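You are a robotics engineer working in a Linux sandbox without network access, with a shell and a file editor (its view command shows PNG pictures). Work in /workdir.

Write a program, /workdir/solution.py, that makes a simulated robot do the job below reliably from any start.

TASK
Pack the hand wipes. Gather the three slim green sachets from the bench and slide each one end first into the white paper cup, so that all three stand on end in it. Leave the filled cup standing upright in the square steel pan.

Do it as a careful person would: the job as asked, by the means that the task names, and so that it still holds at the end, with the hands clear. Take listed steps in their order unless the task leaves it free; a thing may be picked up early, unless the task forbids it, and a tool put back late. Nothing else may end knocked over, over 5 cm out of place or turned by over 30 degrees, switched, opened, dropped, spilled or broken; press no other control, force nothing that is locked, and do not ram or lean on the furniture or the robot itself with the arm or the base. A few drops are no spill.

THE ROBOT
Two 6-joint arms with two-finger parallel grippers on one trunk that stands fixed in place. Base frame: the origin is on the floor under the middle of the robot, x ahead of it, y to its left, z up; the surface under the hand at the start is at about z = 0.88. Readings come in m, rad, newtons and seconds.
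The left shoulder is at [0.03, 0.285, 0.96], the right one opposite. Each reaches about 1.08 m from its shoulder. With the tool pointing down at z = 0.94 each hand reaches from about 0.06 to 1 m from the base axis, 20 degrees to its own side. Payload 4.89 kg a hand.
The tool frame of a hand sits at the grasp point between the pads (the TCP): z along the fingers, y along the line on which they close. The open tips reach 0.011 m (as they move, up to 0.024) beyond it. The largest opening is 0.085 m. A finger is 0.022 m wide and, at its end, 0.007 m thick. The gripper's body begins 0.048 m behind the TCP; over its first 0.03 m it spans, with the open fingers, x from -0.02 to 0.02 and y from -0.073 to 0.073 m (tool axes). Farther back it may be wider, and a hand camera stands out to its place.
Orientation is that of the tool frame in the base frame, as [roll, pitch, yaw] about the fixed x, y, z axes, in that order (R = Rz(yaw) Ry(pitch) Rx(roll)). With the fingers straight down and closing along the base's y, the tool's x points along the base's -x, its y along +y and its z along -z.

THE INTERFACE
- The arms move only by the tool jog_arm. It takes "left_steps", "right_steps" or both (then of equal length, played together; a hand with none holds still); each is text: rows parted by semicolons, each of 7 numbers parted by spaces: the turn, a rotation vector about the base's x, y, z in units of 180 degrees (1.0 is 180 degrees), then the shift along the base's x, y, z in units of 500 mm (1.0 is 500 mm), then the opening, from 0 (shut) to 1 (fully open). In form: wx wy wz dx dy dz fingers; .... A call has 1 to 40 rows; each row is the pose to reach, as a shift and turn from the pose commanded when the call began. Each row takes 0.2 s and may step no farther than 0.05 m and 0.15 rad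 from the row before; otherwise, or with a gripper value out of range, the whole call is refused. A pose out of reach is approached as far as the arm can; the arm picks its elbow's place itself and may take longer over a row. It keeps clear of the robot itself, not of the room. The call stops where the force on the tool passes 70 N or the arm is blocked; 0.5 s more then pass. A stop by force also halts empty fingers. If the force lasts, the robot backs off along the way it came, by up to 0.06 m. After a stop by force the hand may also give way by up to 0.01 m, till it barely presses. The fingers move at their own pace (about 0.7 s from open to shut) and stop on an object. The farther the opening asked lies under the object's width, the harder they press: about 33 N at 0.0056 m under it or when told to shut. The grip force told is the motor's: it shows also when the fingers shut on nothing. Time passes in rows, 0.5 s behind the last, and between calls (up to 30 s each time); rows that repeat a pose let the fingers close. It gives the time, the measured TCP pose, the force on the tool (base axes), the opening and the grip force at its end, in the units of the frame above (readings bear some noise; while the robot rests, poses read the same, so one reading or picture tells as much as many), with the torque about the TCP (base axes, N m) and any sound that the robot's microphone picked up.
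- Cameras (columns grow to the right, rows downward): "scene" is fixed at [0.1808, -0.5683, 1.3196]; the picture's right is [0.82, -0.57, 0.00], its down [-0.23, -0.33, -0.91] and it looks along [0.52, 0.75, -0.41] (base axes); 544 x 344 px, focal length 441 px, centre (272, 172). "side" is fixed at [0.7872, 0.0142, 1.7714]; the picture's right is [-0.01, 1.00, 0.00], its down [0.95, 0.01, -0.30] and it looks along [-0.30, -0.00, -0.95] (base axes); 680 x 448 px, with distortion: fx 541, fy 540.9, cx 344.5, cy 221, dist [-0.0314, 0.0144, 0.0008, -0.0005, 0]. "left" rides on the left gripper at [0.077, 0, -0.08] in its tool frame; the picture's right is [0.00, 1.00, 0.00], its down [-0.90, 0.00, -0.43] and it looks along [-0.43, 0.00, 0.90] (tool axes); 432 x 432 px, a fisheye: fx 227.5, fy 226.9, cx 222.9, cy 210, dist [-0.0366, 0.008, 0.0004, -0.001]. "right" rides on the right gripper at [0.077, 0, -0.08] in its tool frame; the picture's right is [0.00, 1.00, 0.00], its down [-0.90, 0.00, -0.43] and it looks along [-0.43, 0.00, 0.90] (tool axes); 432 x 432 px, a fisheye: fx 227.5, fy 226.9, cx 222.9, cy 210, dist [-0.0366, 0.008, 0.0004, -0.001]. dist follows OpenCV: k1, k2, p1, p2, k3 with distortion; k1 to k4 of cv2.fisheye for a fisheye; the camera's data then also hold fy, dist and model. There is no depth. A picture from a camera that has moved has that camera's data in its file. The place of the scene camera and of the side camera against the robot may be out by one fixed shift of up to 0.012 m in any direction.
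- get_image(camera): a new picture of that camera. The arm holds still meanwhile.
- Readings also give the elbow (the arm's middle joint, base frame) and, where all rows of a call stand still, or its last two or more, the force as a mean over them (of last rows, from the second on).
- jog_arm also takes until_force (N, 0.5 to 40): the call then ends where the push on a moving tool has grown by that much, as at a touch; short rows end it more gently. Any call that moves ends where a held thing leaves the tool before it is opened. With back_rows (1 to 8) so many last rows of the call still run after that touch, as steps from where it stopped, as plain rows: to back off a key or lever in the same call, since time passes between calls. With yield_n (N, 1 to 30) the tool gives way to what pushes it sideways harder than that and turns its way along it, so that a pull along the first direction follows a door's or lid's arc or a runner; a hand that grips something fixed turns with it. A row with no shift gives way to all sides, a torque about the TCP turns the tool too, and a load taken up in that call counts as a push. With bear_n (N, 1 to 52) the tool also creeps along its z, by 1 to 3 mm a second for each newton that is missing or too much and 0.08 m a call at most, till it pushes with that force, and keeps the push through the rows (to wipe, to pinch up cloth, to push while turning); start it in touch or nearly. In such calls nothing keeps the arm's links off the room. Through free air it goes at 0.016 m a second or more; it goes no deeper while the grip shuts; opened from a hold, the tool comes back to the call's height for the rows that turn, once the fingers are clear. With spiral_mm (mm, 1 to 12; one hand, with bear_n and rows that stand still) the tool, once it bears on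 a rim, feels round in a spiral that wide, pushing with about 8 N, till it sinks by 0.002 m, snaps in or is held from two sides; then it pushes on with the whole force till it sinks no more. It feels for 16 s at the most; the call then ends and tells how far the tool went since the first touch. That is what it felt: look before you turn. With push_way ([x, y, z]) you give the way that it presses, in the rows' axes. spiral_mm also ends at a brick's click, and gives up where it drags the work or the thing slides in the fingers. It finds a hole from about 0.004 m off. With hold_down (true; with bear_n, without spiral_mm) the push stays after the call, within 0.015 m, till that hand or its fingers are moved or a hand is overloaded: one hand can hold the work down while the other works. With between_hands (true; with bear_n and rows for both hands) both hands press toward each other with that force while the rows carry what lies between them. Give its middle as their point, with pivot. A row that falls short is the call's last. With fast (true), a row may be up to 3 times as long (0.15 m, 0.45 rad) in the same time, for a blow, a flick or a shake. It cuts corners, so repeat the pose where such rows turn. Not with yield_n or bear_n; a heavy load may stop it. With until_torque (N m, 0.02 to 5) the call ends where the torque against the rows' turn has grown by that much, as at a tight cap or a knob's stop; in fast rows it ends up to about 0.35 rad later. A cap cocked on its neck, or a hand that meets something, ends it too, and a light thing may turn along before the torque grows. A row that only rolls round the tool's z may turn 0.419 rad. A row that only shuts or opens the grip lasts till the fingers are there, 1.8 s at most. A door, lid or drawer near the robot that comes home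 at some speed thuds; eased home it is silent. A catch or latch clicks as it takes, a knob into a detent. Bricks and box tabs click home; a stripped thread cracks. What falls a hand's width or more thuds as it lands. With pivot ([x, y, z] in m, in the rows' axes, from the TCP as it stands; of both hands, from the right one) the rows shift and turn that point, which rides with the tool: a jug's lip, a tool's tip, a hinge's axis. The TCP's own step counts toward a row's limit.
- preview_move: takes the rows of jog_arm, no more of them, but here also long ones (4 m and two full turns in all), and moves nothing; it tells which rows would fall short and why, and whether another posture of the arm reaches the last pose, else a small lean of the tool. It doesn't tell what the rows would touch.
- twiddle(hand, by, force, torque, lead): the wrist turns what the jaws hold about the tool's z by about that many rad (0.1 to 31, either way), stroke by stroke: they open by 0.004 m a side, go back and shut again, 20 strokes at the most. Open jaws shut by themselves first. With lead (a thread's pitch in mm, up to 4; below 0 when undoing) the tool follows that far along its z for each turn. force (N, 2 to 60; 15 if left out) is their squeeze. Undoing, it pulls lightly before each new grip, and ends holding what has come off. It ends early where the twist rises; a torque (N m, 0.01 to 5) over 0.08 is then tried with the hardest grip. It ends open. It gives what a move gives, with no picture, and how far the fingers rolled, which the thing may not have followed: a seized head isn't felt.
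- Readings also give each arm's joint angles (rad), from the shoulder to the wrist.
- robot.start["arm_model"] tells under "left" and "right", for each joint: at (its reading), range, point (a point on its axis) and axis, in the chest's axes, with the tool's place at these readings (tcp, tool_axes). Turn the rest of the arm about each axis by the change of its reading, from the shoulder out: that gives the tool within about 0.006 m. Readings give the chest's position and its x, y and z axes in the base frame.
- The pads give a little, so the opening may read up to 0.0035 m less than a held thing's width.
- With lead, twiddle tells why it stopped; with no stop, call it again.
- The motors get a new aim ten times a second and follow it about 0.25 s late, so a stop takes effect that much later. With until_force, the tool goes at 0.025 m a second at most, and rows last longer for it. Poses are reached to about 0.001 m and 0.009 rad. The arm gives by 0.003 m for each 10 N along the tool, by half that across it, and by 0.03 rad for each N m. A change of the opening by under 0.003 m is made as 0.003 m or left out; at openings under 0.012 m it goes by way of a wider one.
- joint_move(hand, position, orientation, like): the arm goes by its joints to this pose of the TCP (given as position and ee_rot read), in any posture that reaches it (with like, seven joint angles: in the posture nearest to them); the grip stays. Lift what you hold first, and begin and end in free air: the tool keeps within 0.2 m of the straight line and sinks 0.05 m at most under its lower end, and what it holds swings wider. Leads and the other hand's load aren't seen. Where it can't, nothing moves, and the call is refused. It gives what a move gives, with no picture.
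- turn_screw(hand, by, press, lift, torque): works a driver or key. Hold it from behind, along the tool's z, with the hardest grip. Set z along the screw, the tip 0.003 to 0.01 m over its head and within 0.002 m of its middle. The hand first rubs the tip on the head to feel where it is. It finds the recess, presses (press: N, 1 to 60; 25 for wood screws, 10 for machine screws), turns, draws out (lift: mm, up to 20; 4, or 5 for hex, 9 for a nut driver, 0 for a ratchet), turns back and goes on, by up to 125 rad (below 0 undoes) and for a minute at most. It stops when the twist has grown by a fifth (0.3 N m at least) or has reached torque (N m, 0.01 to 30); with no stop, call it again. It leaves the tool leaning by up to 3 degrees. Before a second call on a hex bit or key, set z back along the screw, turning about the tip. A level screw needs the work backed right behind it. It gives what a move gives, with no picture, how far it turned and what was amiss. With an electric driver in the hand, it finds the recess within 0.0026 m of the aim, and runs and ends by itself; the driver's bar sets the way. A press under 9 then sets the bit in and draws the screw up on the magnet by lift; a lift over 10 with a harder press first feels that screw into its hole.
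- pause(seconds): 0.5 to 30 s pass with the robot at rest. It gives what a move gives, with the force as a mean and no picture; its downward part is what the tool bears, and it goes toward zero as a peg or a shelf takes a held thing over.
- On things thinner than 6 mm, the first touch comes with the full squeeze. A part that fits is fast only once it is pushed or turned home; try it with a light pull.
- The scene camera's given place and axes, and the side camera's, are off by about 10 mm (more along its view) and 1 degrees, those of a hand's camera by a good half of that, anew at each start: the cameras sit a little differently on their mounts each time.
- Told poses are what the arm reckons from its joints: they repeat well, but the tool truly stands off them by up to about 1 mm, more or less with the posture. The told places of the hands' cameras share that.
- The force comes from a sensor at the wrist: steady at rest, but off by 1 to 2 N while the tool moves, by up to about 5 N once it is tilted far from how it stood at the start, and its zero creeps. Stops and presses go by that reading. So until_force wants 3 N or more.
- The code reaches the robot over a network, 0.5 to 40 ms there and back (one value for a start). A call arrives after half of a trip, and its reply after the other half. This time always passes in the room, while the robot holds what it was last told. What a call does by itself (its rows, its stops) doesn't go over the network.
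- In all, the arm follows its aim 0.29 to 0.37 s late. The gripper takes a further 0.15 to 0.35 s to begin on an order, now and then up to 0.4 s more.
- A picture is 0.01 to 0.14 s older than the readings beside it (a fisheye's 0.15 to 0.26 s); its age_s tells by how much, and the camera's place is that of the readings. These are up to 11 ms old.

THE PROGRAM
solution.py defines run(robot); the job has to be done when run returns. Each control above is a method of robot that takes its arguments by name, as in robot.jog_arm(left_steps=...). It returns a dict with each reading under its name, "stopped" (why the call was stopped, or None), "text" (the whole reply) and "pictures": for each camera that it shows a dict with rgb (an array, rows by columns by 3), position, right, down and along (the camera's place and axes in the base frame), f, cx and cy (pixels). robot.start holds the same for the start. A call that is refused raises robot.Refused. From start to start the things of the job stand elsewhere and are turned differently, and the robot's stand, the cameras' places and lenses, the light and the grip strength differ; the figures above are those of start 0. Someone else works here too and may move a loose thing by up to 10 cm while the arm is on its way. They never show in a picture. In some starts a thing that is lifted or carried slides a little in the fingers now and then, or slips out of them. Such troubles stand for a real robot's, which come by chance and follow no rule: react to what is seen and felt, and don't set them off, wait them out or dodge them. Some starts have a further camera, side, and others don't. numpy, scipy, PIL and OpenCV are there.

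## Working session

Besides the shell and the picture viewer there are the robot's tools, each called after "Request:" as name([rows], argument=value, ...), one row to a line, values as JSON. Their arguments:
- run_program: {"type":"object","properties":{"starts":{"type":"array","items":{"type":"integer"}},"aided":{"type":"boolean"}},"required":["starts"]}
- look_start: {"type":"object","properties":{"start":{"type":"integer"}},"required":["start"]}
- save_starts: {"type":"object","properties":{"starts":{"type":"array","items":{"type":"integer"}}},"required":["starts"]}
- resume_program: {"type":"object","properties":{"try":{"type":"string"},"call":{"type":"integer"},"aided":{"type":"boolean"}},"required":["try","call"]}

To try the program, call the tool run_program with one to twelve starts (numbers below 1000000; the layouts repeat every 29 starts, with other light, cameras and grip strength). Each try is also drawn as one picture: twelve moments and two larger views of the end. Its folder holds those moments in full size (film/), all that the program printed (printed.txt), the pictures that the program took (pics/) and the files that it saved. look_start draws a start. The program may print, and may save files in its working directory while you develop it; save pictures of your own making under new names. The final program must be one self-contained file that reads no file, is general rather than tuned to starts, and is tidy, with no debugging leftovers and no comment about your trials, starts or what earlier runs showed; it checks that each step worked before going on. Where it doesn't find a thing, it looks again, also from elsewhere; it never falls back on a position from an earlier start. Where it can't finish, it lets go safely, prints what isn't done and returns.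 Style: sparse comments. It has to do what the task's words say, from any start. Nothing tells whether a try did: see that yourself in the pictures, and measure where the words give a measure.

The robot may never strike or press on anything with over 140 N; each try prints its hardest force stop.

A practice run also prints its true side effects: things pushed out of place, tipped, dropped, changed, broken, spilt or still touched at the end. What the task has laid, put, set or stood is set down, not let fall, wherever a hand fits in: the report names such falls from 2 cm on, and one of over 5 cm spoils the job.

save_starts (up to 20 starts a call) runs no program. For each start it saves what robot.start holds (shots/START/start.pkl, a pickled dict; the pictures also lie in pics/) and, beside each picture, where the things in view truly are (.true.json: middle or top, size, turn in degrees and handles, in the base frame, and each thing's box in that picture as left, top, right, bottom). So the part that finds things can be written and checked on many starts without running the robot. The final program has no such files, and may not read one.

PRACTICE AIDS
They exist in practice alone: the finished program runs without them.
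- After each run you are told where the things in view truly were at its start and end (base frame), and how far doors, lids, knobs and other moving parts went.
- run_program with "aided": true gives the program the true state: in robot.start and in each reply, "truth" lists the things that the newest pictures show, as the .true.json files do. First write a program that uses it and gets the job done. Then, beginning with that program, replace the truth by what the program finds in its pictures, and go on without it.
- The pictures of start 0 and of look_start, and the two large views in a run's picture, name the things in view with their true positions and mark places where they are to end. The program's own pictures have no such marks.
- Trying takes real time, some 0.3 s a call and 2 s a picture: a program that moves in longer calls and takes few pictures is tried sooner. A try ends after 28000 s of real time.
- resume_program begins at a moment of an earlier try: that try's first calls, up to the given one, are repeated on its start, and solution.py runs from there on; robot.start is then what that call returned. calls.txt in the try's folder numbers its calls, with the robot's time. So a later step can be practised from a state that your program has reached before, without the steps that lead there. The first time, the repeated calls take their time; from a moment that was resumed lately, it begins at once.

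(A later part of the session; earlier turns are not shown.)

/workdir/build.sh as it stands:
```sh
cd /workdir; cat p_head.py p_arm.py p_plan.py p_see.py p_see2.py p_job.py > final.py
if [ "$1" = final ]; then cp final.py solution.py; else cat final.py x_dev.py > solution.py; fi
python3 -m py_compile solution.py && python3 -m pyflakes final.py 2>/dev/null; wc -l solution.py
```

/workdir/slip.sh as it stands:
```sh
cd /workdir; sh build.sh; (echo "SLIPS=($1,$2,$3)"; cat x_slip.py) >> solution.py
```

Request:
run_program(starts=[2,4,6,9,11,13,16,20,22,27], aided=true)

```text
start 2: the program ran to its end; ended at 277 s after 142 calls; force stops 0; side effects: none; picture: runs/024_start2/film.png
truly, at the start (base frame, m): wipe sachet middle [0.681, -0.17, 0.882], turned -90.0 degrees; wipes cup top [0.99, 0.072, 0.886], turned -79.0 degrees; wipe sachet middle [0.681, 0.01, 0.882], turned -90.0 degrees; wipe sachet middle [0.681, -0.08, 0.882], turned -90.0 degrees; paper cup middle [0.99, 0.072, 0.934], turned -79.0 degrees; steel pan top [0.734, 0.295, 0.884], turned 24.0 degrees; steel food pan middle [0.734, 0.295, 0.93], turned 24.0 degrees
truly, at the end (base frame, m): wipe sachet middle [0.74, 0.291, 0.938], turned 66.0 degrees; wipes cup top [0.735, 0.293, 0.89], turned -69.0 degrees; wipe sachet middle [0.748, 0.288, 0.938], turned 66.0 degrees; wipe sachet middle [0.744, 0.29, 0.938], turned 66.0 degrees; paper cup middle [0.735, 0.293, 0.938], turned -69.0 degrees; steel pan top [0.734, 0.295, 0.884], turned 24.0 degrees; steel food pan middle [0.734, 0.295, 0.93], turned 24.0 degrees; top utensil cabinet drawer middle [0.838, 0.265, 0.749], slid to 0.0 (shut 0.0, open 0.475)
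truly, parts that move: supplies cabinet drawer slides from 0 (shut) to 475 (open) mm: 0 at the start, 0 to 0 on the way, 0 at the end; top utensil cabinet drawer slides from 0 (shut) to 475 (open) mm: 0 at the start, 0 to 0 on the way, 0 at the end; second utensil cabinet drawer slides from 0 (shut) to 475 (open) mm: 0 at the start, 0 to 0 on the way, 0 at the end; spray bottle trigger turns from 0 (shut) to 20 (open) degrees: -0 at the start, -0 to -0 on the way, -0 at the end
MOVED pan [-0.033 -0.04   0.38 ]

start 4: the program ran to its end; ended at 259 s after 129 calls; force stops 0; side effects: none; picture: runs/024_start4/film.png
truly, at the start (base frame, m): wipe sachet middle [0.631, -0.12, 0.882], turned -90.0 degrees; wipes cup top [0.812, 0.038, 0.886], turned 83.0 degrees; wipe sachet middle [0.631, 0.06, 0.882], turned -90.0 degrees; wipe sachet middle [0.631, -0.03, 0.882], turned -90.0 degrees; paper cup middle [0.812, 0.038, 0.934], turned 83.0 degrees; steel pan top [0.723, 0.275, 0.884], turned -168.0 degrees; steel food pan middle [0.723, 0.275, 0.93], turned -168.0 degrees; top utensil cabinet drawer middle [0.788, 0.315, 0.749], slid to 0.0 (shut 0.0, open 0.475)
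truly, at the end (base frame, m): wipe sachet middle [0.728, 0.273, 0.938], turned 71.0 degrees; wipes cup top [0.724, 0.275, 0.89], turned 66.0 degrees; wipe sachet middle [0.738, 0.269, 0.939], turned 71.0 degrees; wipe sachet middle [0.735, 0.274, 0.938], turned 71.0 degrees; paper cup middle [0.724, 0.275, 0.938], turned 66.0 degrees; steel pan top [0.723, 0.275, 0.884], turned -168.0 degrees; steel food pan middle [0.723, 0.275, 0.93], turned -168.0 degrees; dish brush middle [0.665, -0.57, 0.9], turned -90.0 degrees; top utensil cabinet drawer middle [0.788, 0.315, 0.749], slid to 0.0 (shut 0.0, open 0.475)
truly, parts that move: top utensil cabinet drawer slides from 0 (shut) to 475 (open) mm: 0 at the start, 0 to 0 on the way, 0 at the end; dial turns from 0 (shut) to 355 (open) degrees: 0 at the start, 0 to 0 on the way, 0 at the end; supplies cabinet drawer slides from 0 (shut) to 475 (open) mm: 0 at the start, 0 to 0 on the way, 0 at the end; second utensil cabinet drawer slides from 0 (shut) to 475 (open) mm: 0 at the start, 0 to 0 on the way, 0 at the end
MOVED pan [-0.047 -0.026  0.153]

start 6: the program ran to its end; ended at 276 s after 136 calls; force stops 0; side effects: none; picture: runs/024_start6/film.png
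truly, at the start (base frame, m): wipe sachet middle [0.631, -0.17, 0.882], turned -90.0 degrees; wipes cup top [0.791, -0.087, 0.886], turned 46.0 degrees; wipe sachet middle [0.631, 0.01, 0.882], turned -90.0 degrees; wipe sachet middle [0.631, -0.08, 0.882], turned -90.0 degrees; paper cup middle [0.791, -0.087, 0.934], turned 46.0 degrees; steel pan top [0.73, 0.364, 0.884], turned 155.0 degrees; steel food pan middle [0.73, 0.364, 0.93], turned 155.0 degrees
truly, at the end (base frame, m): wipe sachet middle [0.742, 0.366, 0.938], turned 109.0 degrees; wipes cup top [0.732, 0.364, 0.89], turned 64.0 degrees; wipe sachet middle [0.746, 0.368, 0.939], turned 109.0 degrees; wipe sachet middle [0.738, 0.366, 0.938], turned 109.0 degrees; paper cup middle [0.732, 0.364, 0.938], turned 64.0 degrees; steel pan top [0.73, 0.364, 0.884], turned 155.0 degrees; steel food pan middle [0.73, 0.364, 0.93], turned 155.0 degrees; dish brush middle [0.665, -0.62, 0.9], turned -90.0 degrees; top utensil cabinet drawer middle [0.788, 0.265, 0.749], slid to 0.0 (shut 0.0, open 0.475)
truly, parts that move: supplies cabinet drawer slides from 0 (shut) to 475 (open) mm: 0 at the start, 0 to 0 on the way, 0 at the end; top utensil cabinet drawer slides from 0 (shut) to 475 (open) mm: 0 at the start, 0 to 0 on the way, 0 at the end; second utensil cabinet drawer slides from 0 (shut) to 475 (open) mm: 0 at the start, 0 to 0 on the way, 0 at the end
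MOVED cup [-0.027 -0.088 -0.197]

start 9: the program ran to its end; ended at 265 s after 137 calls; force stops 0; side effects: none; picture: runs/024_start9/film.png
truly, at the start (base frame, m): wipe sachet middle [0.631, -0.12, 0.882], turned -90.0 degrees; wipes cup top [0.858, 0.029, 0.886], turned -25.0 degrees; wipe sachet middle [0.631, 0.06, 0.882], turned -90.0 degrees; wipe sachet middle [0.631, -0.03, 0.882], turned -90.0 degrees; paper cup middle [0.858, 0.029, 0.934], turned -25.0 degrees; steel pan top [0.727, 0.35, 0.884], turned -63.0 degrees; steel food pan middle [0.727, 0.35, 0.93], turned -63.0 degrees; supplies cabinet drawer middle [0.787, -0.215, 0.744], slid to 0.0 (shut 0.0, open 0.475); dinner plate middle [0.945, -0.28, 0.892], turned -90.0 degrees
truly, at the end (base frame, m): wipe sachet middle [0.731, 0.351, 0.938], turned 104.0 degrees; wipes cup top [0.725, 0.35, 0.89], turned -24.0 degrees; wipe sachet middle [0.739, 0.353, 0.938], turned 104.0 degrees; wipe sachet middle [0.735, 0.352, 0.938], turned 104.0 degrees; paper cup middle [0.725, 0.35, 0.938], turned -24.0 degrees; steel pan top [0.727, 0.35, 0.884], turned -63.0 degrees; steel food pan middle [0.727, 0.35, 0.93], turned -63.0 degrees; dish brush middle [0.665, -0.57, 0.9], turned -90.0 degrees; top utensil cabinet drawer middle [0.788, 0.315, 0.749], slid to 0.0 (shut 0.0, open 0.475)
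truly, parts that move: supplies cabinet drawer slides from 0 (shut) to 475 (open) mm: 0 at the start, 0 to 0 on the way, 0 at the end; top utensil cabinet drawer slides from 0 (shut) to 475 (open) mm: 0 at the start, 0 to 0 on the way, 0 at the end; second utensil cabinet drawer slides from 0 (shut) to 475 (open) mm: 0 at the start, 0 to 0 on the way, 0 at the end; spray bottle trigger turns from 0 (shut) to 20 (open) degrees: -0 at the start, -0 to -0 on the way, -0 at the end
MOVED pan [ 0.068 -0.033 -0.337]

start 11: the program ran to its end; ended at 271 s after 136 calls; force stops 0; side effects: none; picture: runs/024_start11/film.png
truly, at the start (base frame, m): wipe sachet middle [0.631, -0.17, 0.882], turned -90.0 degrees; wipes cup top [0.889, 0.002, 0.886], turned -94.0 degrees; wipe sachet middle [0.631, 0.01, 0.882], turned -90.0 degrees; wipe sachet middle [0.631, -0.08, 0.882], turned -90.0 degrees; paper cup middle [0.889, 0.002, 0.934], turned -94.0 degrees; steel pan top [0.786, 0.324, 0.884], turned 127.0 degrees; steel food pan middle [0.786, 0.324, 0.93], turned 127.0 degrees
truly, at the end (base frame, m): wipe sachet middle [0.798, 0.327, 0.938], turned 103.0 degrees; wipes cup top [0.787, 0.326, 0.89], turned -84.0 degrees; wipe sachet middle [0.794, 0.328, 0.938], turned 103.0 degrees; wipe sachet middle [0.802, 0.328, 0.939], turned 103.0 degrees; paper cup middle [0.787, 0.326, 0.938], turned -84.0 degrees; steel pan top [0.786, 0.324, 0.884], turned 127.0 degrees; steel food pan middle [0.786, 0.324, 0.93], turned 127.0 degrees; top utensil cabinet drawer middle [0.788, 0.265, 0.749], slid to 0.0 (shut 0.0, open 0.475); dish brush middle [0.665, -0.62, 0.9], turned -90.0 degrees; side plate middle [0.915, 0.669, 0.909], turned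 -39.0 degrees
truly, parts that move: supplies cabinet drawer slides from 0 (shut) to 475 (open) mm: 0 at the start, 0 to 0 on the way, 0 at the end; top utensil cabinet drawer slides from 0 (shut) to 475 (open) mm: 0 at the start, 0 to 0 on the way, 0 at the end; spray bottle trigger turns from 0 (shut) to 20 (open) degrees: -0 at the start, -0 to -0 on the way, -0 at the end; second utensil cabinet drawer slides from 0 (shut) to 475 (open) mm: 0 at the start, 0 to 0 on the way, 0 at the end
MOVED pan [ 0.073  0.051 -0.287]

start 13: the program ran to its end; ended at 279 s after 139 calls; force stops 0; side effects: none; picture: runs/024_start13/film.png
truly, at the start (base frame, m): wipe sachet middle [0.631, -0.12, 0.882], turned -90.0 degrees; wipes cup top [0.797, 0.156, 0.886], turned -80.0 degrees; wipe sachet middle [0.631, 0.06, 0.882], turned -90.0 degrees; wipe sachet middle [0.631, -0.03, 0.882], turned -90.0 degrees; paper cup middle [0.797, 0.156, 0.934], turned -80.0 degrees; steel pan top [0.722, 0.41, 0.884], turned 73.0 degrees; steel food pan middle [0.722, 0.41, 0.93], turned 73.0 degrees
truly, at the end (base frame, m): wipe sachet middle [0.732, 0.412, 0.939], turned 100.0 degrees; wipes cup top [0.721, 0.41, 0.89], turned -80.0 degrees; wipe sachet middle [0.736, 0.414, 0.939], turned 100.0 degrees; wipe sachet middle [0.727, 0.414, 0.939], turned 100.0 degrees; paper cup middle [0.721, 0.41, 0.938], turned -80.0 degrees; steel pan top [0.722, 0.41, 0.884], turned 73.0 degrees; steel food pan middle [0.722, 0.41, 0.93], turned 73.0 degrees; dish brush middle [0.665, -0.57, 0.9], turned -90.0 degrees; top utensil cabinet drawer middle [0.788, 0.315, 0.749], slid to 0.0 (shut 0.0, open 0.475)
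truly, parts that move: dial turns from 0 (shut) to 355 (open) degrees: 0 at the start, 0 to 0 on the way, 0 at the end; supplies cabinet drawer slides from 0 (shut) to 475 (open) mm: 0 at the start, 0 to 0 on the way, 0 at the end; top utensil cabinet drawer slides from 0 (shut) to 475 (open) mm: 0 at the start, 0 to 0 on the way, 0 at the end; second utensil cabinet drawer slides from 0 (shut) to 475 (open) mm: 0 at the start, 0 to 0 on the way, 0 at the end
MOVED cup [-0.046  0.012 -0.306]

start 16: the program ran to its end; ended at 307 s after 162 calls; force stops 0; side effects: none; picture: runs/024_start16/film.png
truly, at the start (base frame, m): wipe sachet middle [0.631, -0.17, 0.882], turned -90.0 degrees; wipes cup top [0.933, -0.056, 0.886], turned -116.0 degrees; wipe sachet middle [0.631, 0.01, 0.882], turned -90.0 degrees; wipe sachet middle [0.631, -0.08, 0.882], turned -90.0 degrees; paper cup middle [0.933, -0.056, 0.934], turned -116.0 degrees; steel pan top [0.715, 0.403, 0.884], turned 164.0 degrees; steel food pan middle [0.715, 0.403, 0.93], turned 164.0 degrees
truly, at the end (base frame, m): wipe sachet middle [0.725, 0.4, 0.938], turned 50.0 degrees; wipes cup top [0.715, 0.404, 0.89], turned -116.0 degrees; wipe sachet middle [0.719, 0.401, 0.938], turned 50.0 degrees; wipe sachet middle [0.726, 0.394, 0.938], turned 50.0 degrees; paper cup middle [0.715, 0.404, 0.938], turned -116.0 degrees; steel pan top [0.715, 0.403, 0.884], turned 164.0 degrees; steel food pan middle [0.715, 0.403, 0.93], turned 164.0 degrees; side plate middle [0.915, 0.669, 0.909], turned -39.0 degrees; dish brush middle [0.665, -0.62, 0.9], turned -90.0 degrees; side plate middle [0.915, 0.67, 0.902], turned -56.0 degrees; side plate middle [0.915, 0.669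, 0.896], turned -73.0 degrees; side plate middle [0.915, 0.67, 0.89], turned -90.0 degrees
truly, parts that move: supplies cabinet drawer slides from 0 (shut) to 475 (open) mm: 0 at the start, 0 to 0 on the way, 0 at the end; top utensil cabinet drawer slides from 0 (shut) to 475 (open) mm: 0 at the start, 0 to 0 on the way, 0 at the end; spray bottle trigger turns from 0 (shut) to 20 (open) degrees: -0 at the start, -0 to -0 on the way, -0 at the end; second utensil cabinet drawer slides from 0 (shut) to 475 (open) mm: 0 at the start, 0 to 0 on the way, 0 at the end
MOVED cup [ 0.054  0.024 -0.185]
Looking again: the cup isn't where it was.

start 20: the program ran to its end; ended at 298 s after 151 calls; force stops 0; side effects: none; picture: runs/024_start20/film.png
truly, at the start (base frame, m): wipe sachet middle [0.631, -0.17, 0.882], turned -90.0 degrees; wipes cup top [0.846, 0.062, 0.886], turned -21.0 degrees; wipe sachet middle [0.631, 0.01, 0.882], turned -90.0 degrees; wipe sachet middle [0.631, -0.08, 0.882], turned -90.0 degrees; paper cup middle [0.846, 0.062, 0.934], turned -21.0 degrees; steel pan top [0.693, 0.385, 0.884], turned -154.0 degrees; steel food pan middle [0.693, 0.385, 0.93], turned -154.0 degrees
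truly, at the end (base frame, m): wipe sachet middle [0.707, 0.387, 0.938], turned 101.0 degrees; wipes cup top [0.693, 0.384, 0.89], turned -20.0 degrees; wipe sachet middle [0.703, 0.385, 0.938], turned 101.0 degrees; wipe sachet middle [0.699, 0.385, 0.938], turned 101.0 degrees; paper cup middle [0.693, 0.384, 0.938], turned -20.0 degrees; steel pan top [0.693, 0.385, 0.884], turned -154.0 degrees; steel food pan middle [0.693, 0.385, 0.93], turned -154.0 degrees; dish brush middle [0.665, -0.62, 0.9], turned -90.0 degrees
truly, parts that move: supplies cabinet drawer slides from 0 (shut) to 475 (open) mm: 0 at the start, 0 to 0 on the way, 0 at the end; top utensil cabinet drawer slides from 0 (shut) to 475 (open) mm: 0 at the start, 0 to 0 on the way, 0 at the end; second utensil cabinet drawer slides from 0 (shut) to 475 (open) mm: 0 at the start, 0 to 0 on the way, 0 at the end
MOVED sachet [-0.063 -0.009  0.477]
Looking again: the sachet isn't where it was.

start 22: the program ran to its end; ended at 259 s after 132 calls; force stops 0; side effects: none; picture: runs/024_start22/film.png
truly, at the start (base frame, m): wipe sachet middle [0.631, -0.17, 0.882], turned -90.0 degrees; wipes cup top [0.801, 0.124, 0.886], turned 65.0 degrees; wipe sachet middle [0.631, 0.01, 0.882], turned -90.0 degrees; wipe sachet middle [0.631, -0.08, 0.882], turned -90.0 degrees; paper cup middle [0.801, 0.124, 0.934], turned 65.0 degrees; steel pan top [0.735, 0.272, 0.884], turned 8.0 degrees; steel food pan middle [0.735, 0.272, 0.93], turned 8.0 degrees
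truly, at the end (base frame, m): wipe sachet middle [0.746, 0.275, 0.938], turned 103.0 degrees; wipes cup top [0.737, 0.272, 0.89], turned 64.0 degrees; wipe sachet middle [0.75, 0.276, 0.939], turned 103.0 degrees; wipe sachet middle [0.742, 0.274, 0.938], turned 103.0 degrees; paper cup middle [0.737, 0.272, 0.938], turned 64.0 degrees; steel pan top [0.735, 0.272, 0.884], turned 8.0 degrees; steel food pan middle [0.735, 0.272, 0.93], turned 8.0 degrees; dish brush middle [0.665, -0.62, 0.9], turned -90.0 degrees; top utensil cabinet drawer middle [0.788, 0.265, 0.749], slid to 0.0 (shut 0.0, open 0.475)
truly, parts that move: supplies cabinet drawer slides from 0 (shut) to 475 (open) mm: 0 at the start, 0 to 0 on the way, 0 at the end; top utensil cabinet drawer slides from 0 (shut) to 475 (open) mm: 0 at the start, 0 to 0 on the way, 0 at the end; second utensil cabinet drawer slides from 0 (shut) to 475 (open) mm: 0 at the start, 0 to 0 on the way, 0 at the end
MOVED pan [ 0.059 -0.001 -0.403]

start 27: the program ran to its end; ended at 316 s after 159 calls; force stops 0; side effects: none; picture: runs/024_start27/film.png
truly, at the start (base frame, m): wipe sachet middle [0.631, -0.17, 0.882], turned -90.0 degrees; wipes cup top [0.839, 0.092, 0.886], turned 127.0 degrees; wipe sachet middle [0.631, 0.01, 0.882], turned -90.0 degrees; wipe sachet middle [0.631, -0.08, 0.882], turned -90.0 degrees; paper cup middle [0.839, 0.092, 0.934], turned 127.0 degrees; steel pan top [0.741, 0.299, 0.884], turned -15.0 degrees; steel food pan middle [0.741, 0.299, 0.93], turned -15.0 degrees
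truly, at the end (base frame, m): wipe sachet middle [0.746, 0.302, 0.939], turned 137.0 degrees; wipes cup top [0.742, 0.298, 0.89], turned 166.0 degrees; wipe sachet middle [0.753, 0.308, 0.939], turned 136.0 degrees; wipe sachet middle [0.749, 0.305, 0.939], turned 136.0 degrees; paper cup middle [0.742, 0.298, 0.938], turned 166.0 degrees; steel pan top [0.741, 0.299, 0.884], turned -15.0 degrees; steel food pan middle [0.741, 0.299, 0.93], turned -15.0 degrees; dish brush middle [0.665, -0.62, 0.9], turned -90.0 degrees; top utensil cabinet drawer middle [0.788, 0.265, 0.749], slid to 0.0 (shut 0.0, open 0.475)
truly, parts that move: supplies cabinet drawer slides from 0 (shut) to 475 (open) mm: 0 at the start, 0 to 0 on the way, 0 at the end; top utensil cabinet drawer slides from 0 (shut) to 475 (open) mm: 0 at the start, 0 to 0 on the way, 0 at the end; second utensil cabinet drawer slides from 0 (shut) to 475 (open) mm: 0 at the start, 0 to 0 on the way, 0 at the end
MOVED sachet [-0.031  0.006 -0.03 ]
Looking again: the sachet isn't where it was.
```

```bash
cd /workdir && sh slip.sh 2 1 7
```

```text
1202 solution.py
```

Request:
run_program(starts=[0,3,7,12,15,19,23,24,26,28], aided=true)

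```text
start 0: the program ran to its end; ended at 397 s after 192 calls; force stops 0; side effects: none; picture: runs/025_start0/film.png
truly, at the start (base frame, m): wipe sachet middle [0.581, -0.22, 0.882], turned -90.0 degrees; wipes cup top [0.746, -0.078, 0.886], turned 63.0 degrees; wipe sachet middle [0.581, -0.04, 0.882], turned -90.0 degrees; wipe sachet middle [0.581, -0.13, 0.882], turned -90.0 degrees; paper cup middle [0.746, -0.078, 0.934], turned 63.0 degrees; steel pan top [0.695, 0.223, 0.884], turned -9.0 degrees; steel food pan middle [0.695, 0.223, 0.93], turned -9.0 degrees
truly, at the end (base frame, m): wipe sachet middle [0.707, 0.232, 0.938], turned 130.0 degrees; wipes cup top [0.696, 0.224, 0.89], turned 105.0 degrees; wipe sachet middle [0.704, 0.229, 0.938], turned 130.0 degrees; wipe sachet middle [0.701, 0.226, 0.938], turned -50.0 degrees; paper cup middle [0.696, 0.224, 0.938], turned 105.0 degrees; steel pan top [0.695, 0.223, 0.884], turned -9.0 degrees; steel food pan middle [0.695, 0.223, 0.93], turned -9.0 degrees; dish brush middle [0.615, -0.67, 0.9], turned -90.0 degrees; top utensil cabinet drawer middle [0.738, 0.215, 0.749], slid to 0.0 (shut 0.0, open 0.475)
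truly, parts that move: supplies cabinet drawer slides from 0 (shut) to 475 (open) mm: 0 at the start, 0 to 0 on the way, 0 at the end; top utensil cabinet drawer slides from 0 (shut) to 475 (open) mm: 0 at the start, 0 to 0 on the way, 0 at the end; second utensil cabinet drawer slides from 0 (shut) to 475 (open) mm: 0 at the start, 0 to 0 on the way, 0 at the end
Looking again: the left arm was stopped: simulated slip.
Looking again: the left arm was stopped: simulated slip.

start 3: the program ran to its end; ended at 495 s after 270 calls; force stops 0; side effects: wipes cup tipped; wipes cup was dropped, not set down; picture: runs/025_start3/film.png
truly, at the start (base frame, m): wipe sachet middle [0.631, -0.12, 0.882], turned -90.0 degrees; wipes cup top [0.836, 0.27, 0.886], turned -171.0 degrees; wipe sachet middle [0.631, 0.06, 0.882], turned -90.0 degrees; wipe sachet middle [0.631, -0.03, 0.882], turned -90.0 degrees; paper cup middle [0.836, 0.27, 0.934], turned -171.0 degrees; steel pan top [0.776, 0.429, 0.884], turned -103.0 degrees; steel food pan middle [0.776, 0.429, 0.93], turned -103.0 degrees; top utensil cabinet drawer middle [0.788, 0.315, 0.749], slid to 0.0 (shut 0.0, open 0.475)
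truly, at the end (base frame, m): wipe sachet middle [0.79, 0.439, 0.898], turned 164.0 degrees; wipes cup top [0.778, 0.384, 0.913], turned 167.0 degrees; wipe sachet middle [0.795, 0.439, 0.901], turned -17.0 degrees; wipe sachet middle [0.798, 0.439, 0.904], turned 161.0 degrees; paper cup middle [0.792, 0.43, 0.916], turned 167.0 degrees; steel pan top [0.776, 0.429, 0.884], turned -103.0 degrees; tumbler middle [0.86, -0.65, 0.926], turned -90.0 degrees; mug middle [0.87, -0.5, 0.927], turned -130.0 degrees; dial middle [0.85, -0.77, 0.928], turned to 0.0 degrees (shut 0.0, open 355.0); dish brush middle [0.665, -0.57, 0.9], turned -90.0 degrees; kitchen timer middle [0.85, -0.77, 0.897], turned -90.0 degrees; mug middle [1.01, -0.52, 0.927], turned -70.0 degrees; tumbler middle [1.0, -0.68, 0.926], turned -90.0 degrees; spoon middle [1.051, -0.757, 0.98], turned 169.0 degrees; spoon middle [1.013, -0.802, 0.98], turned -69.0 degrees; cutlery holder middle [1.045, -0.79, 0.968], turned -60.0 degrees
truly, parts that move: top utensil cabinet drawer slides from 0 (shut) to 475 (open) mm: 0 at the start, 0 to 0 on the way, 0 at the end; supplies cabinet drawer slides from 0 (shut) to 475 (open) mm: 0 at the start, 0 to 0 on the way, 0 at the end; second utensil cabinet drawer slides from 0 (shut) to 475 (open) mm: 0 at the start, 0 to 0 on the way, 0 at the end; dial turns from 0 (shut) to 355 (open) degrees: 0 at the start, 0 to 0 on the way, 0 at the end
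Looking again: the left arm was stopped: simulated slip.
Looking again: the left arm was stopped: simulated slip.
Looking again: the left arm was stopped: simulated slip.
Stopped: no cup is seen standing on the bench.
Not done: the filled cup wasn't seen standing in the pan.

start 7: the program ran to its end; ended at 452 s after 224 calls; force stops 0; side effects: none; picture: runs/025_start7/film.png
truly, at the start (base frame, m): wipe sachet middle [0.631, -0.17, 0.882], turned -90.0 degrees; wipes cup top [0.798, -0.082, 0.886], turned 12.0 degrees; wipe sachet middle [0.631, 0.01, 0.882], turned -90.0 degrees; wipe sachet middle [0.631, -0.08, 0.882], turned -90.0 degrees; paper cup middle [0.798, -0.082, 0.934], turned 12.0 degrees; steel pan top [0.639, 0.271, 0.884], turned -8.0 degrees; steel food pan middle [0.639, 0.271, 0.93], turned -8.0 degrees; dish brush middle [0.665, -0.62, 0.9], turned -90.0 degrees; mug middle [0.87, -0.55, 0.927], turned -130.0 degrees; dinner plate middle [0.945, -0.33, 0.892], turned -90.0 degrees; supplies cabinet drawer middle [0.787, -0.265, 0.744], slid to 0.0 (shut 0.0, open 0.475); top utensil cabinet drawer middle [0.788, 0.265, 0.749], slid to 0.0 (shut 0.0, open 0.475)
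truly, at the end (base frame, m): wipe sachet middle [0.637, 0.267, 0.938], turned 130.0 degrees; wipes cup top [0.639, 0.272, 0.89], turned 51.0 degrees; wipe sachet middle [0.627, 0.262, 0.939], turned 130.0 degrees; wipe sachet middle [0.63, 0.267, 0.938], turned 130.0 degrees; paper cup middle [0.639, 0.272, 0.938], turned 51.0 degrees; steel pan top [0.639, 0.271, 0.884], turned -8.0 degrees; steel food pan middle [0.639, 0.271, 0.93], turned -8.0 degrees; dish brush middle [0.665, -0.62, 0.9], turned -90.0 degrees
truly, parts that move: supplies cabinet drawer slides from 0 (shut) to 475 (open) mm: 0 at the start, 0 to 0 on the way, 0 at the end; top utensil cabinet drawer slides from 0 (shut) to 475 (open) mm: 0 at the start, 0 to 0 on the way, 0 at the end; second utensil cabinet drawer slides from 0 (shut) to 475 (open) mm: 0 at the start, 0 to 0 on the way, 0 at the end; spray bottle trigger turns from 0 (shut) to 20 (open) degrees: -0 at the start, -0 to -0 on the way, -0 at the end
Looking again: the left arm was stopped: simulated slip.
Looking again: the left arm was stopped: simulated slip.
Looking again: the left arm was stopped: simulated slip.

start 12: the program ran to its end; ended at 855 s after 425 calls; force stops 0; side effects: none; picture: runs/025_start12/film.png
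truly, at the start (base frame, m): wipe sachet middle [0.581, -0.12, 0.882], turned -90.0 degrees; wipes cup top [0.811, 0.163, 0.886], turned 62.0 degrees; wipe sachet middle [0.581, 0.06, 0.882], turned -90.0 degrees; wipe sachet middle [0.581, -0.03, 0.882], turned -90.0 degrees; paper cup middle [0.811, 0.163, 0.934], turned 62.0 degrees; steel pan top [0.649, 0.261, 0.884], turned -111.0 degrees; steel food pan middle [0.649, 0.261, 0.93], turned -111.0 degrees; top utensil cabinet drawer middle [0.738, 0.315, 0.749], slid to 0.0 (shut 0.0, open 0.475)
truly, at the end (base frame, m): wipe sachet middle [0.643, 0.259, 0.938], turned -95.0 degrees; wipes cup top [0.65, 0.26, 0.89], turned 73.0 degrees; wipe sachet middle [0.639, 0.262, 0.938], turned -95.0 degrees; wipe sachet middle [0.647, 0.26, 0.938], turned 85.0 degrees; paper cup middle [0.65, 0.26, 0.938], turned 73.0 degrees; steel pan top [0.649, 0.261, 0.884], turned -111.0 degrees; steel food pan middle [0.649, 0.261, 0.93], turned -111.0 degrees; mug middle [0.82, -0.5, 0.927], turned -130.0 degrees; tumbler middle [0.81, -0.65, 0.926], turned -90.0 degrees; dish brush middle [0.615, -0.57, 0.9], turned -90.0 degrees; dial middle [0.8, -0.77, 0.928], turned to 0.0 degrees (shut 0.0, open 355.0); mug middle [0.96, -0.52, 0.927], turned -70.0 degrees; kitchen timer middle [0.8, -0.77, 0.897], turned -90.0 degrees; tumbler middle [0.95, -0.68, 0.926], turned -90.0 degrees; spoon middle [0.963, -0.802, 0.98], turned -69.0 degrees; spoon middle [1.001, -0.757, 0.98], turned 169.0 degrees
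truly, parts that move: top utensil cabinet drawer slides from 0 (shut) to 475 (open) mm: 0 at the start, 0 to 0 on the way, 0 at the end; dial turns from 0 (shut) to 355 (open) degrees: 0 at the start, 0 to 0 on the way, 0 at the end; supplies cabinet drawer slides from 0 (shut) to 475 (open) mm: 0 at the start, 0 to 0 on the way, 0 at the end; second utensil cabinet drawer slides from 0 (shut) to 475 (open) mm: 0 at the start, 0 to 0 on the way, 0 at the end
Looking again: the left arm was stopped: simulated slip.
Looking again: the left arm was stopped: simulated slip.
Looking again: the sachet doesn't slide into the cup.
Looking again: the left arm was stopped: it fell short.
Looking again: the left arm was stopped: simulated slip.
Not done: only 2 of the 3 sachets are known to be in the cup.

start 15: the program ran to its end; ended at 421 s after 231 calls; force stops 0; side effects: none; picture: runs/025_start15/film.png
truly, at the start (base frame, m): wipe sachet middle [0.631, -0.17, 0.882], turned -90.0 degrees; wipes cup top [0.835, 0.161, 0.886], turned -124.0 degrees; wipe sachet middle [0.631, 0.01, 0.882], turned -90.0 degrees; wipe sachet middle [0.631, -0.08, 0.882], turned -90.0 degrees; paper cup middle [0.835, 0.161, 0.934], turned -124.0 degrees; steel pan top [0.596, 0.304, 0.884], turned 97.0 degrees; steel food pan middle [0.596, 0.304, 0.93], turned 97.0 degrees
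truly, at the end (base frame, m): wipe sachet middle [0.609, 0.297, 0.939], turned 55.0 degrees; wipes cup top [0.596, 0.304, 0.89], turned -125.0 degrees; wipe sachet middle [0.606, 0.299, 0.939], turned 55.0 degrees; wipe sachet middle [0.585, 0.313, 0.938], turned -130.0 degrees; paper cup middle [0.596, 0.304, 0.938], turned -125.0 degrees; steel pan top [0.596, 0.304, 0.884], turned 97.0 degrees; steel food pan middle [0.596, 0.304, 0.93], turned 97.0 degrees; dish brush middle [0.665, -0.62, 0.9], turned -90.0 degrees
truly, parts that move: supplies cabinet drawer slides from 0 (shut) to 475 (open) mm: 0 at the start, 0 to 0 on the way, 0 at the end; top utensil cabinet drawer slides from 0 (shut) to 475 (open) mm: 0 at the start, 0 to 0 on the way, 0 at the end; second utensil cabinet drawer slides from 0 (shut) to 475 (open) mm: 0 at the start, 0 to 0 on the way, 0 at the end
Looking again: the left arm was stopped: simulated slip.
Looking again: the left arm was stopped: simulated slip.
Looking again: the left arm was stopped: simulated slip.

start 19: the program ran to its end; ended at 790 s after 386 calls; force stops 0; side effects: none; picture: runs/025_start19/film.png
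truly, at the start (base frame, m): wipe sachet middle [0.631, -0.22, 0.882], turned -90.0 degrees; wipes cup top [0.913, -0.08, 0.886], turned 59.0 degrees; wipe sachet middle [0.631, -0.04, 0.882], turned -90.0 degrees; wipe sachet middle [0.631, -0.13, 0.882], turned -90.0 degrees; paper cup middle [0.913, -0.08, 0.934], turned 59.0 degrees; steel pan top [0.716, 0.161, 0.884], turned -79.0 degrees; steel food pan middle [0.716, 0.161, 0.93], turned -79.0 degrees
truly, at the end (base frame, m): wipe sachet middle [0.726, 0.159, 0.938], turned 92.0 degrees; wipes cup top [0.717, 0.159, 0.89], turned 75.0 degrees; wipe sachet middle [0.731, 0.16, 0.938], turned 92.0 degrees; wipe sachet middle [0.722, 0.155, 0.938], turned 92.0 degrees; paper cup middle [0.717, 0.159, 0.938], turned 75.0 degrees; steel pan top [0.716, 0.161, 0.884], turned -79.0 degrees; steel food pan middle [0.716, 0.161, 0.93], turned -79.0 degrees
truly, parts that move: supplies cabinet drawer slides from 0 (shut) to 475 (open) mm: 0 at the start, 0 to 0 on the way, 0 at the end; top utensil cabinet drawer slides from 0 (shut) to 475 (open) mm: 0 at the start, 0 to 0 on the way, 0 at the end; spray bottle trigger turns from 0 (shut) to 20 (open) degrees: -0 at the start, -0 to -0 on the way, -0 at the end; dial turns from 0 (shut) to 355 (open) degrees: 0 at the start, 0 to 0 on the way, 0 at the end
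Looking again: the left arm was stopped: stopped in row 7 (left hand): the held thing left the tool; the commanded pose is now the measured one.
Looking again: the left arm was stopped: simulated slip.
Looking again: this hand can't reach into the cup.
Looking again: the right arm was stopped: simulated slip.
Not done: only 2 of the 3 sachets are known to be in the cup.

start 23: the program ran to its end; ended at 472 s after 239 calls; force stops 0; side effects: none; picture: runs/025_start23/film.png
truly, at the start (base frame, m): wipe sachet middle [0.631, -0.22, 0.882], turned -90.0 degrees; wipes cup top [0.793, -0.041, 0.886], turned 54.0 degrees; wipe sachet middle [0.631, -0.04, 0.882], turned -90.0 degrees; wipe sachet middle [0.631, -0.13, 0.882], turned -90.0 degrees; paper cup middle [0.793, -0.041, 0.934], turned 54.0 degrees; steel pan top [0.612, 0.245, 0.884], turned 167.0 degrees; steel food pan middle [0.612, 0.245, 0.93], turned 167.0 degrees
truly, at the end (base frame, m): wipe sachet middle [0.621, 0.251, 0.939], turned 118.0 degrees; wipes cup top [0.612, 0.246, 0.89], turned 81.0 degrees; wipe sachet middle [0.626, 0.255, 0.939], turned 119.0 degrees; wipe sachet middle [0.618, 0.249, 0.939], turned 118.0 degrees; paper cup middle [0.612, 0.246, 0.938], turned 81.0 degrees; steel pan top [0.612, 0.245, 0.884], turned 167.0 degrees; steel food pan middle [0.612, 0.245, 0.93], turned 167.0 degrees; mug middle [0.87, -0.6, 0.927], turned -130.0 degrees; dish brush middle [0.665, -0.67, 0.9], turned -90.0 degrees; tumbler middle [0.86, -0.75, 0.926], turned -90.0 degrees; mug middle [1.01, -0.62, 0.927], turned -70.0 degrees; dial middle [0.85, -0.87, 0.928], turned to 0.0 degrees (shut 0.0, open 355.0); kitchen timer middle [0.85, -0.87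, 0.897], turned -90.0 degrees; tumbler middle [1.0, -0.78, 0.926], turned -90.0 degrees; dinner plate middle [0.945, -0.38, 0.892], turned -90.0 degrees; spoon middle [1.051, -0.857, 0.98], turned 169.0 degrees
truly, parts that move: supplies cabinet drawer slides from 0 (shut) to 475 (open) mm: 0 at the start, 0 to 0 on the way, 0 at the end; top utensil cabinet drawer slides from 0 (shut) to 475 (open) mm: 0 at the start, 0 to 0 on the way, 0 at the end; second utensil cabinet drawer slides from 0 (shut) to 475 (open) mm: 0 at the start, 0 to 0 on the way, 0 at the end; dial turns from 0 (shut) to 355 (open) degrees: 0 at the start, 0 to 0 on the way, 0 at the end
Looking again: the left arm was stopped: simulated slip.
Looking again: the left arm was stopped: simulated slip.
Looking again: the left arm was stopped: simulated slip.
Not done: only 2 of the 3 sachets are known to be in the cup.

start 24: the program ran to its end; ended at 456 s after 223 calls; force stops 0; side effects: none; picture: runs/025_start24/film.png
truly, at the start (base frame, m): wipe sachet middle [0.631, -0.22, 0.882], turned -90.0 degrees; wipes cup top [0.805, -0.123, 0.886], turned -143.0 degrees; wipe sachet middle [0.631, -0.04, 0.882], turned -90.0 degrees; wipe sachet middle [0.631, -0.13, 0.882], turned -90.0 degrees; paper cup middle [0.805, -0.123, 0.934], turned -143.0 degrees; steel pan top [0.767, 0.306, 0.884], turned -115.0 degrees; steel food pan middle [0.767, 0.306, 0.93], turned -115.0 degrees
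truly, at the end (base frame, m): wipe sachet middle [0.773, 0.309, 0.938], turned -56.0 degrees; wipes cup top [0.768, 0.305, 0.89], turned -107.0 degrees; wipe sachet middle [0.781, 0.315, 0.939], turned 124.0 degrees; wipe sachet middle [0.777, 0.312, 0.939], turned 124.0 degrees; paper cup middle [0.768, 0.305, 0.938], turned -107.0 degrees; steel pan top [0.767, 0.306, 0.884], turned -115.0 degrees; steel food pan middle [0.767, 0.306, 0.93], turned -115.0 degrees; top utensil cabinet drawer middle [0.788, 0.215, 0.749], slid to 0.0 (shut 0.0, open 0.475); dish brush middle [0.665, -0.67, 0.9], turned -90.0 degrees
truly, parts that move: supplies cabinet drawer slides from 0 (shut) to 475 (open) mm: 0 at the start, 0 to 0 on the way, 0 at the end; top utensil cabinet drawer slides from 0 (shut) to 475 (open) mm: 0 at the start, 0 to 0 on the way, 0 at the end; second utensil cabinet drawer slides from 0 (shut) to 475 (open) mm: 0 at the start, 0 to 0 on the way, 0 at the end
Looking again: the left arm was stopped: simulated slip.
Looking again: the left arm was stopped: simulated slip.
Looking again: the left arm was stopped: simulated slip.

start 26: the program ran to its end; ended at 444 s after 232 calls; force stops 0; side effects: none; picture: runs/025_start26/film.png
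truly, at the start (base frame, m): wipe sachet middle [0.631, -0.22, 0.882], turned -90.0 degrees; wipes cup top [0.821, 0.149, 0.886], turned -143.0 degrees; wipe sachet middle [0.631, -0.04, 0.882], turned -90.0 degrees; wipe sachet middle [0.631, -0.13, 0.882], turned -90.0 degrees; paper cup middle [0.821, 0.149, 0.934], turned -143.0 degrees; steel pan top [0.733, 0.323, 0.884], turned 93.0 degrees; steel food pan middle [0.733, 0.323, 0.93], turned 93.0 degrees
truly, at the end (base frame, m): wipe sachet middle [0.739, 0.33, 0.938], turned 152.0 degrees; wipes cup top [0.735, 0.322, 0.89], turned -96.0 degrees; wipe sachet middle [0.737, 0.326, 0.938], turned -28.0 degrees; wipe sachet middle [0.743, 0.335, 0.938], turned 152.0 degrees; paper cup middle [0.735, 0.322, 0.938], turned -96.0 degrees; steel pan top [0.733, 0.323, 0.884], turned 93.0 degrees; steel food pan middle [0.733, 0.323, 0.93], turned 93.0 degrees; side plate middle [0.915, 0.619, 0.909], turned -39.0 degrees; side plate middle [0.915, 0.62, 0.902], turned -56.0 degrees; side plate middle [0.915, 0.619, 0.896], turned -73.0 degrees; side plate middle [0.915, 0.62, 0.89], turned -90.0 degrees; dish brush middle [0.665, -0.67, 0.9], turned -90.0 degrees
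truly, parts that move: top utensil cabinet drawer slides from 0 (shut) to 475 (open) mm: 0 at the start, 0 to 0 on the way, 0 at the end; supplies cabinet drawer slides from 0 (shut) to 475 (open) mm: 0 at the start, 0 to 0 on the way, 0 at the end; second utensil cabinet drawer slides from 0 (shut) to 475 (open) mm: 0 at the start, 0 to 0 on the way, 0 at the end
Looking again: the left arm was stopped: simulated slip.
Looking again: the left arm was stopped: simulated slip.
Looking again: the left arm was stopped: simulated slip.

start 28: the program ran to its end; ended at 621 s after 320 calls; force stops 0; side effects: none; picture: runs/025_start28/film.png
truly, at the start (base frame, m): wipe sachet middle [0.681, -0.17, 0.882], turned -90.0 degrees; wipes cup top [0.902, -0.059, 0.886], turned -100.0 degrees; wipe sachet middle [0.681, 0.01, 0.882], turned -90.0 degrees; wipe sachet middle [0.681, -0.08, 0.882], turned -90.0 degrees; paper cup middle [0.902, -0.059, 0.934], turned -100.0 degrees; steel pan top [0.7, 0.41, 0.884], turned 34.0 degrees; steel food pan middle [0.7, 0.41, 0.93], turned 34.0 degrees
truly, at the end (base frame, m): wipe sachet middle [0.706, 0.408, 0.938], turned 87.0 degrees; wipes cup top [0.7, 0.411, 0.89], turned -102.0 degrees; wipe sachet middle [0.715, 0.409, 0.939], turned 87.0 degrees; wipe sachet middle [0.711, 0.409, 0.939], turned 87.0 degrees; paper cup middle [0.7, 0.411, 0.938], turned -102.0 degrees; steel pan top [0.7, 0.41, 0.884], turned 34.0 degrees; steel food pan middle [0.7, 0.41, 0.93], turned 34.0 degrees
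truly, parts that move: supplies cabinet drawer slides from 0 (shut) to 475 (open) mm: 0 at the start, 0 to 0 on the way, 0 at the end; top utensil cabinet drawer slides from 0 (shut) to 475 (open) mm: 0 at the start, 0 to 0 on the way, 0 at the end; second utensil cabinet drawer slides from 0 (shut) to 475 (open) mm: 0 at the start, 0 to 0 on the way, 0 at the end; spray bottle trigger turns from 0 (shut) to 20 (open) degrees: -0 at the start, -0 to -0 on the way, -0 at the end
Looking again: the left arm was stopped: simulated slip.
Looking again: the left arm was stopped: simulated slip.
Looking again: the sachet isn't where it was.
Looking again: the sachet isn't where it was.
Looking again: the sachet isn't where it was.
Looking again: the left arm was stopped: simulated slip.
```

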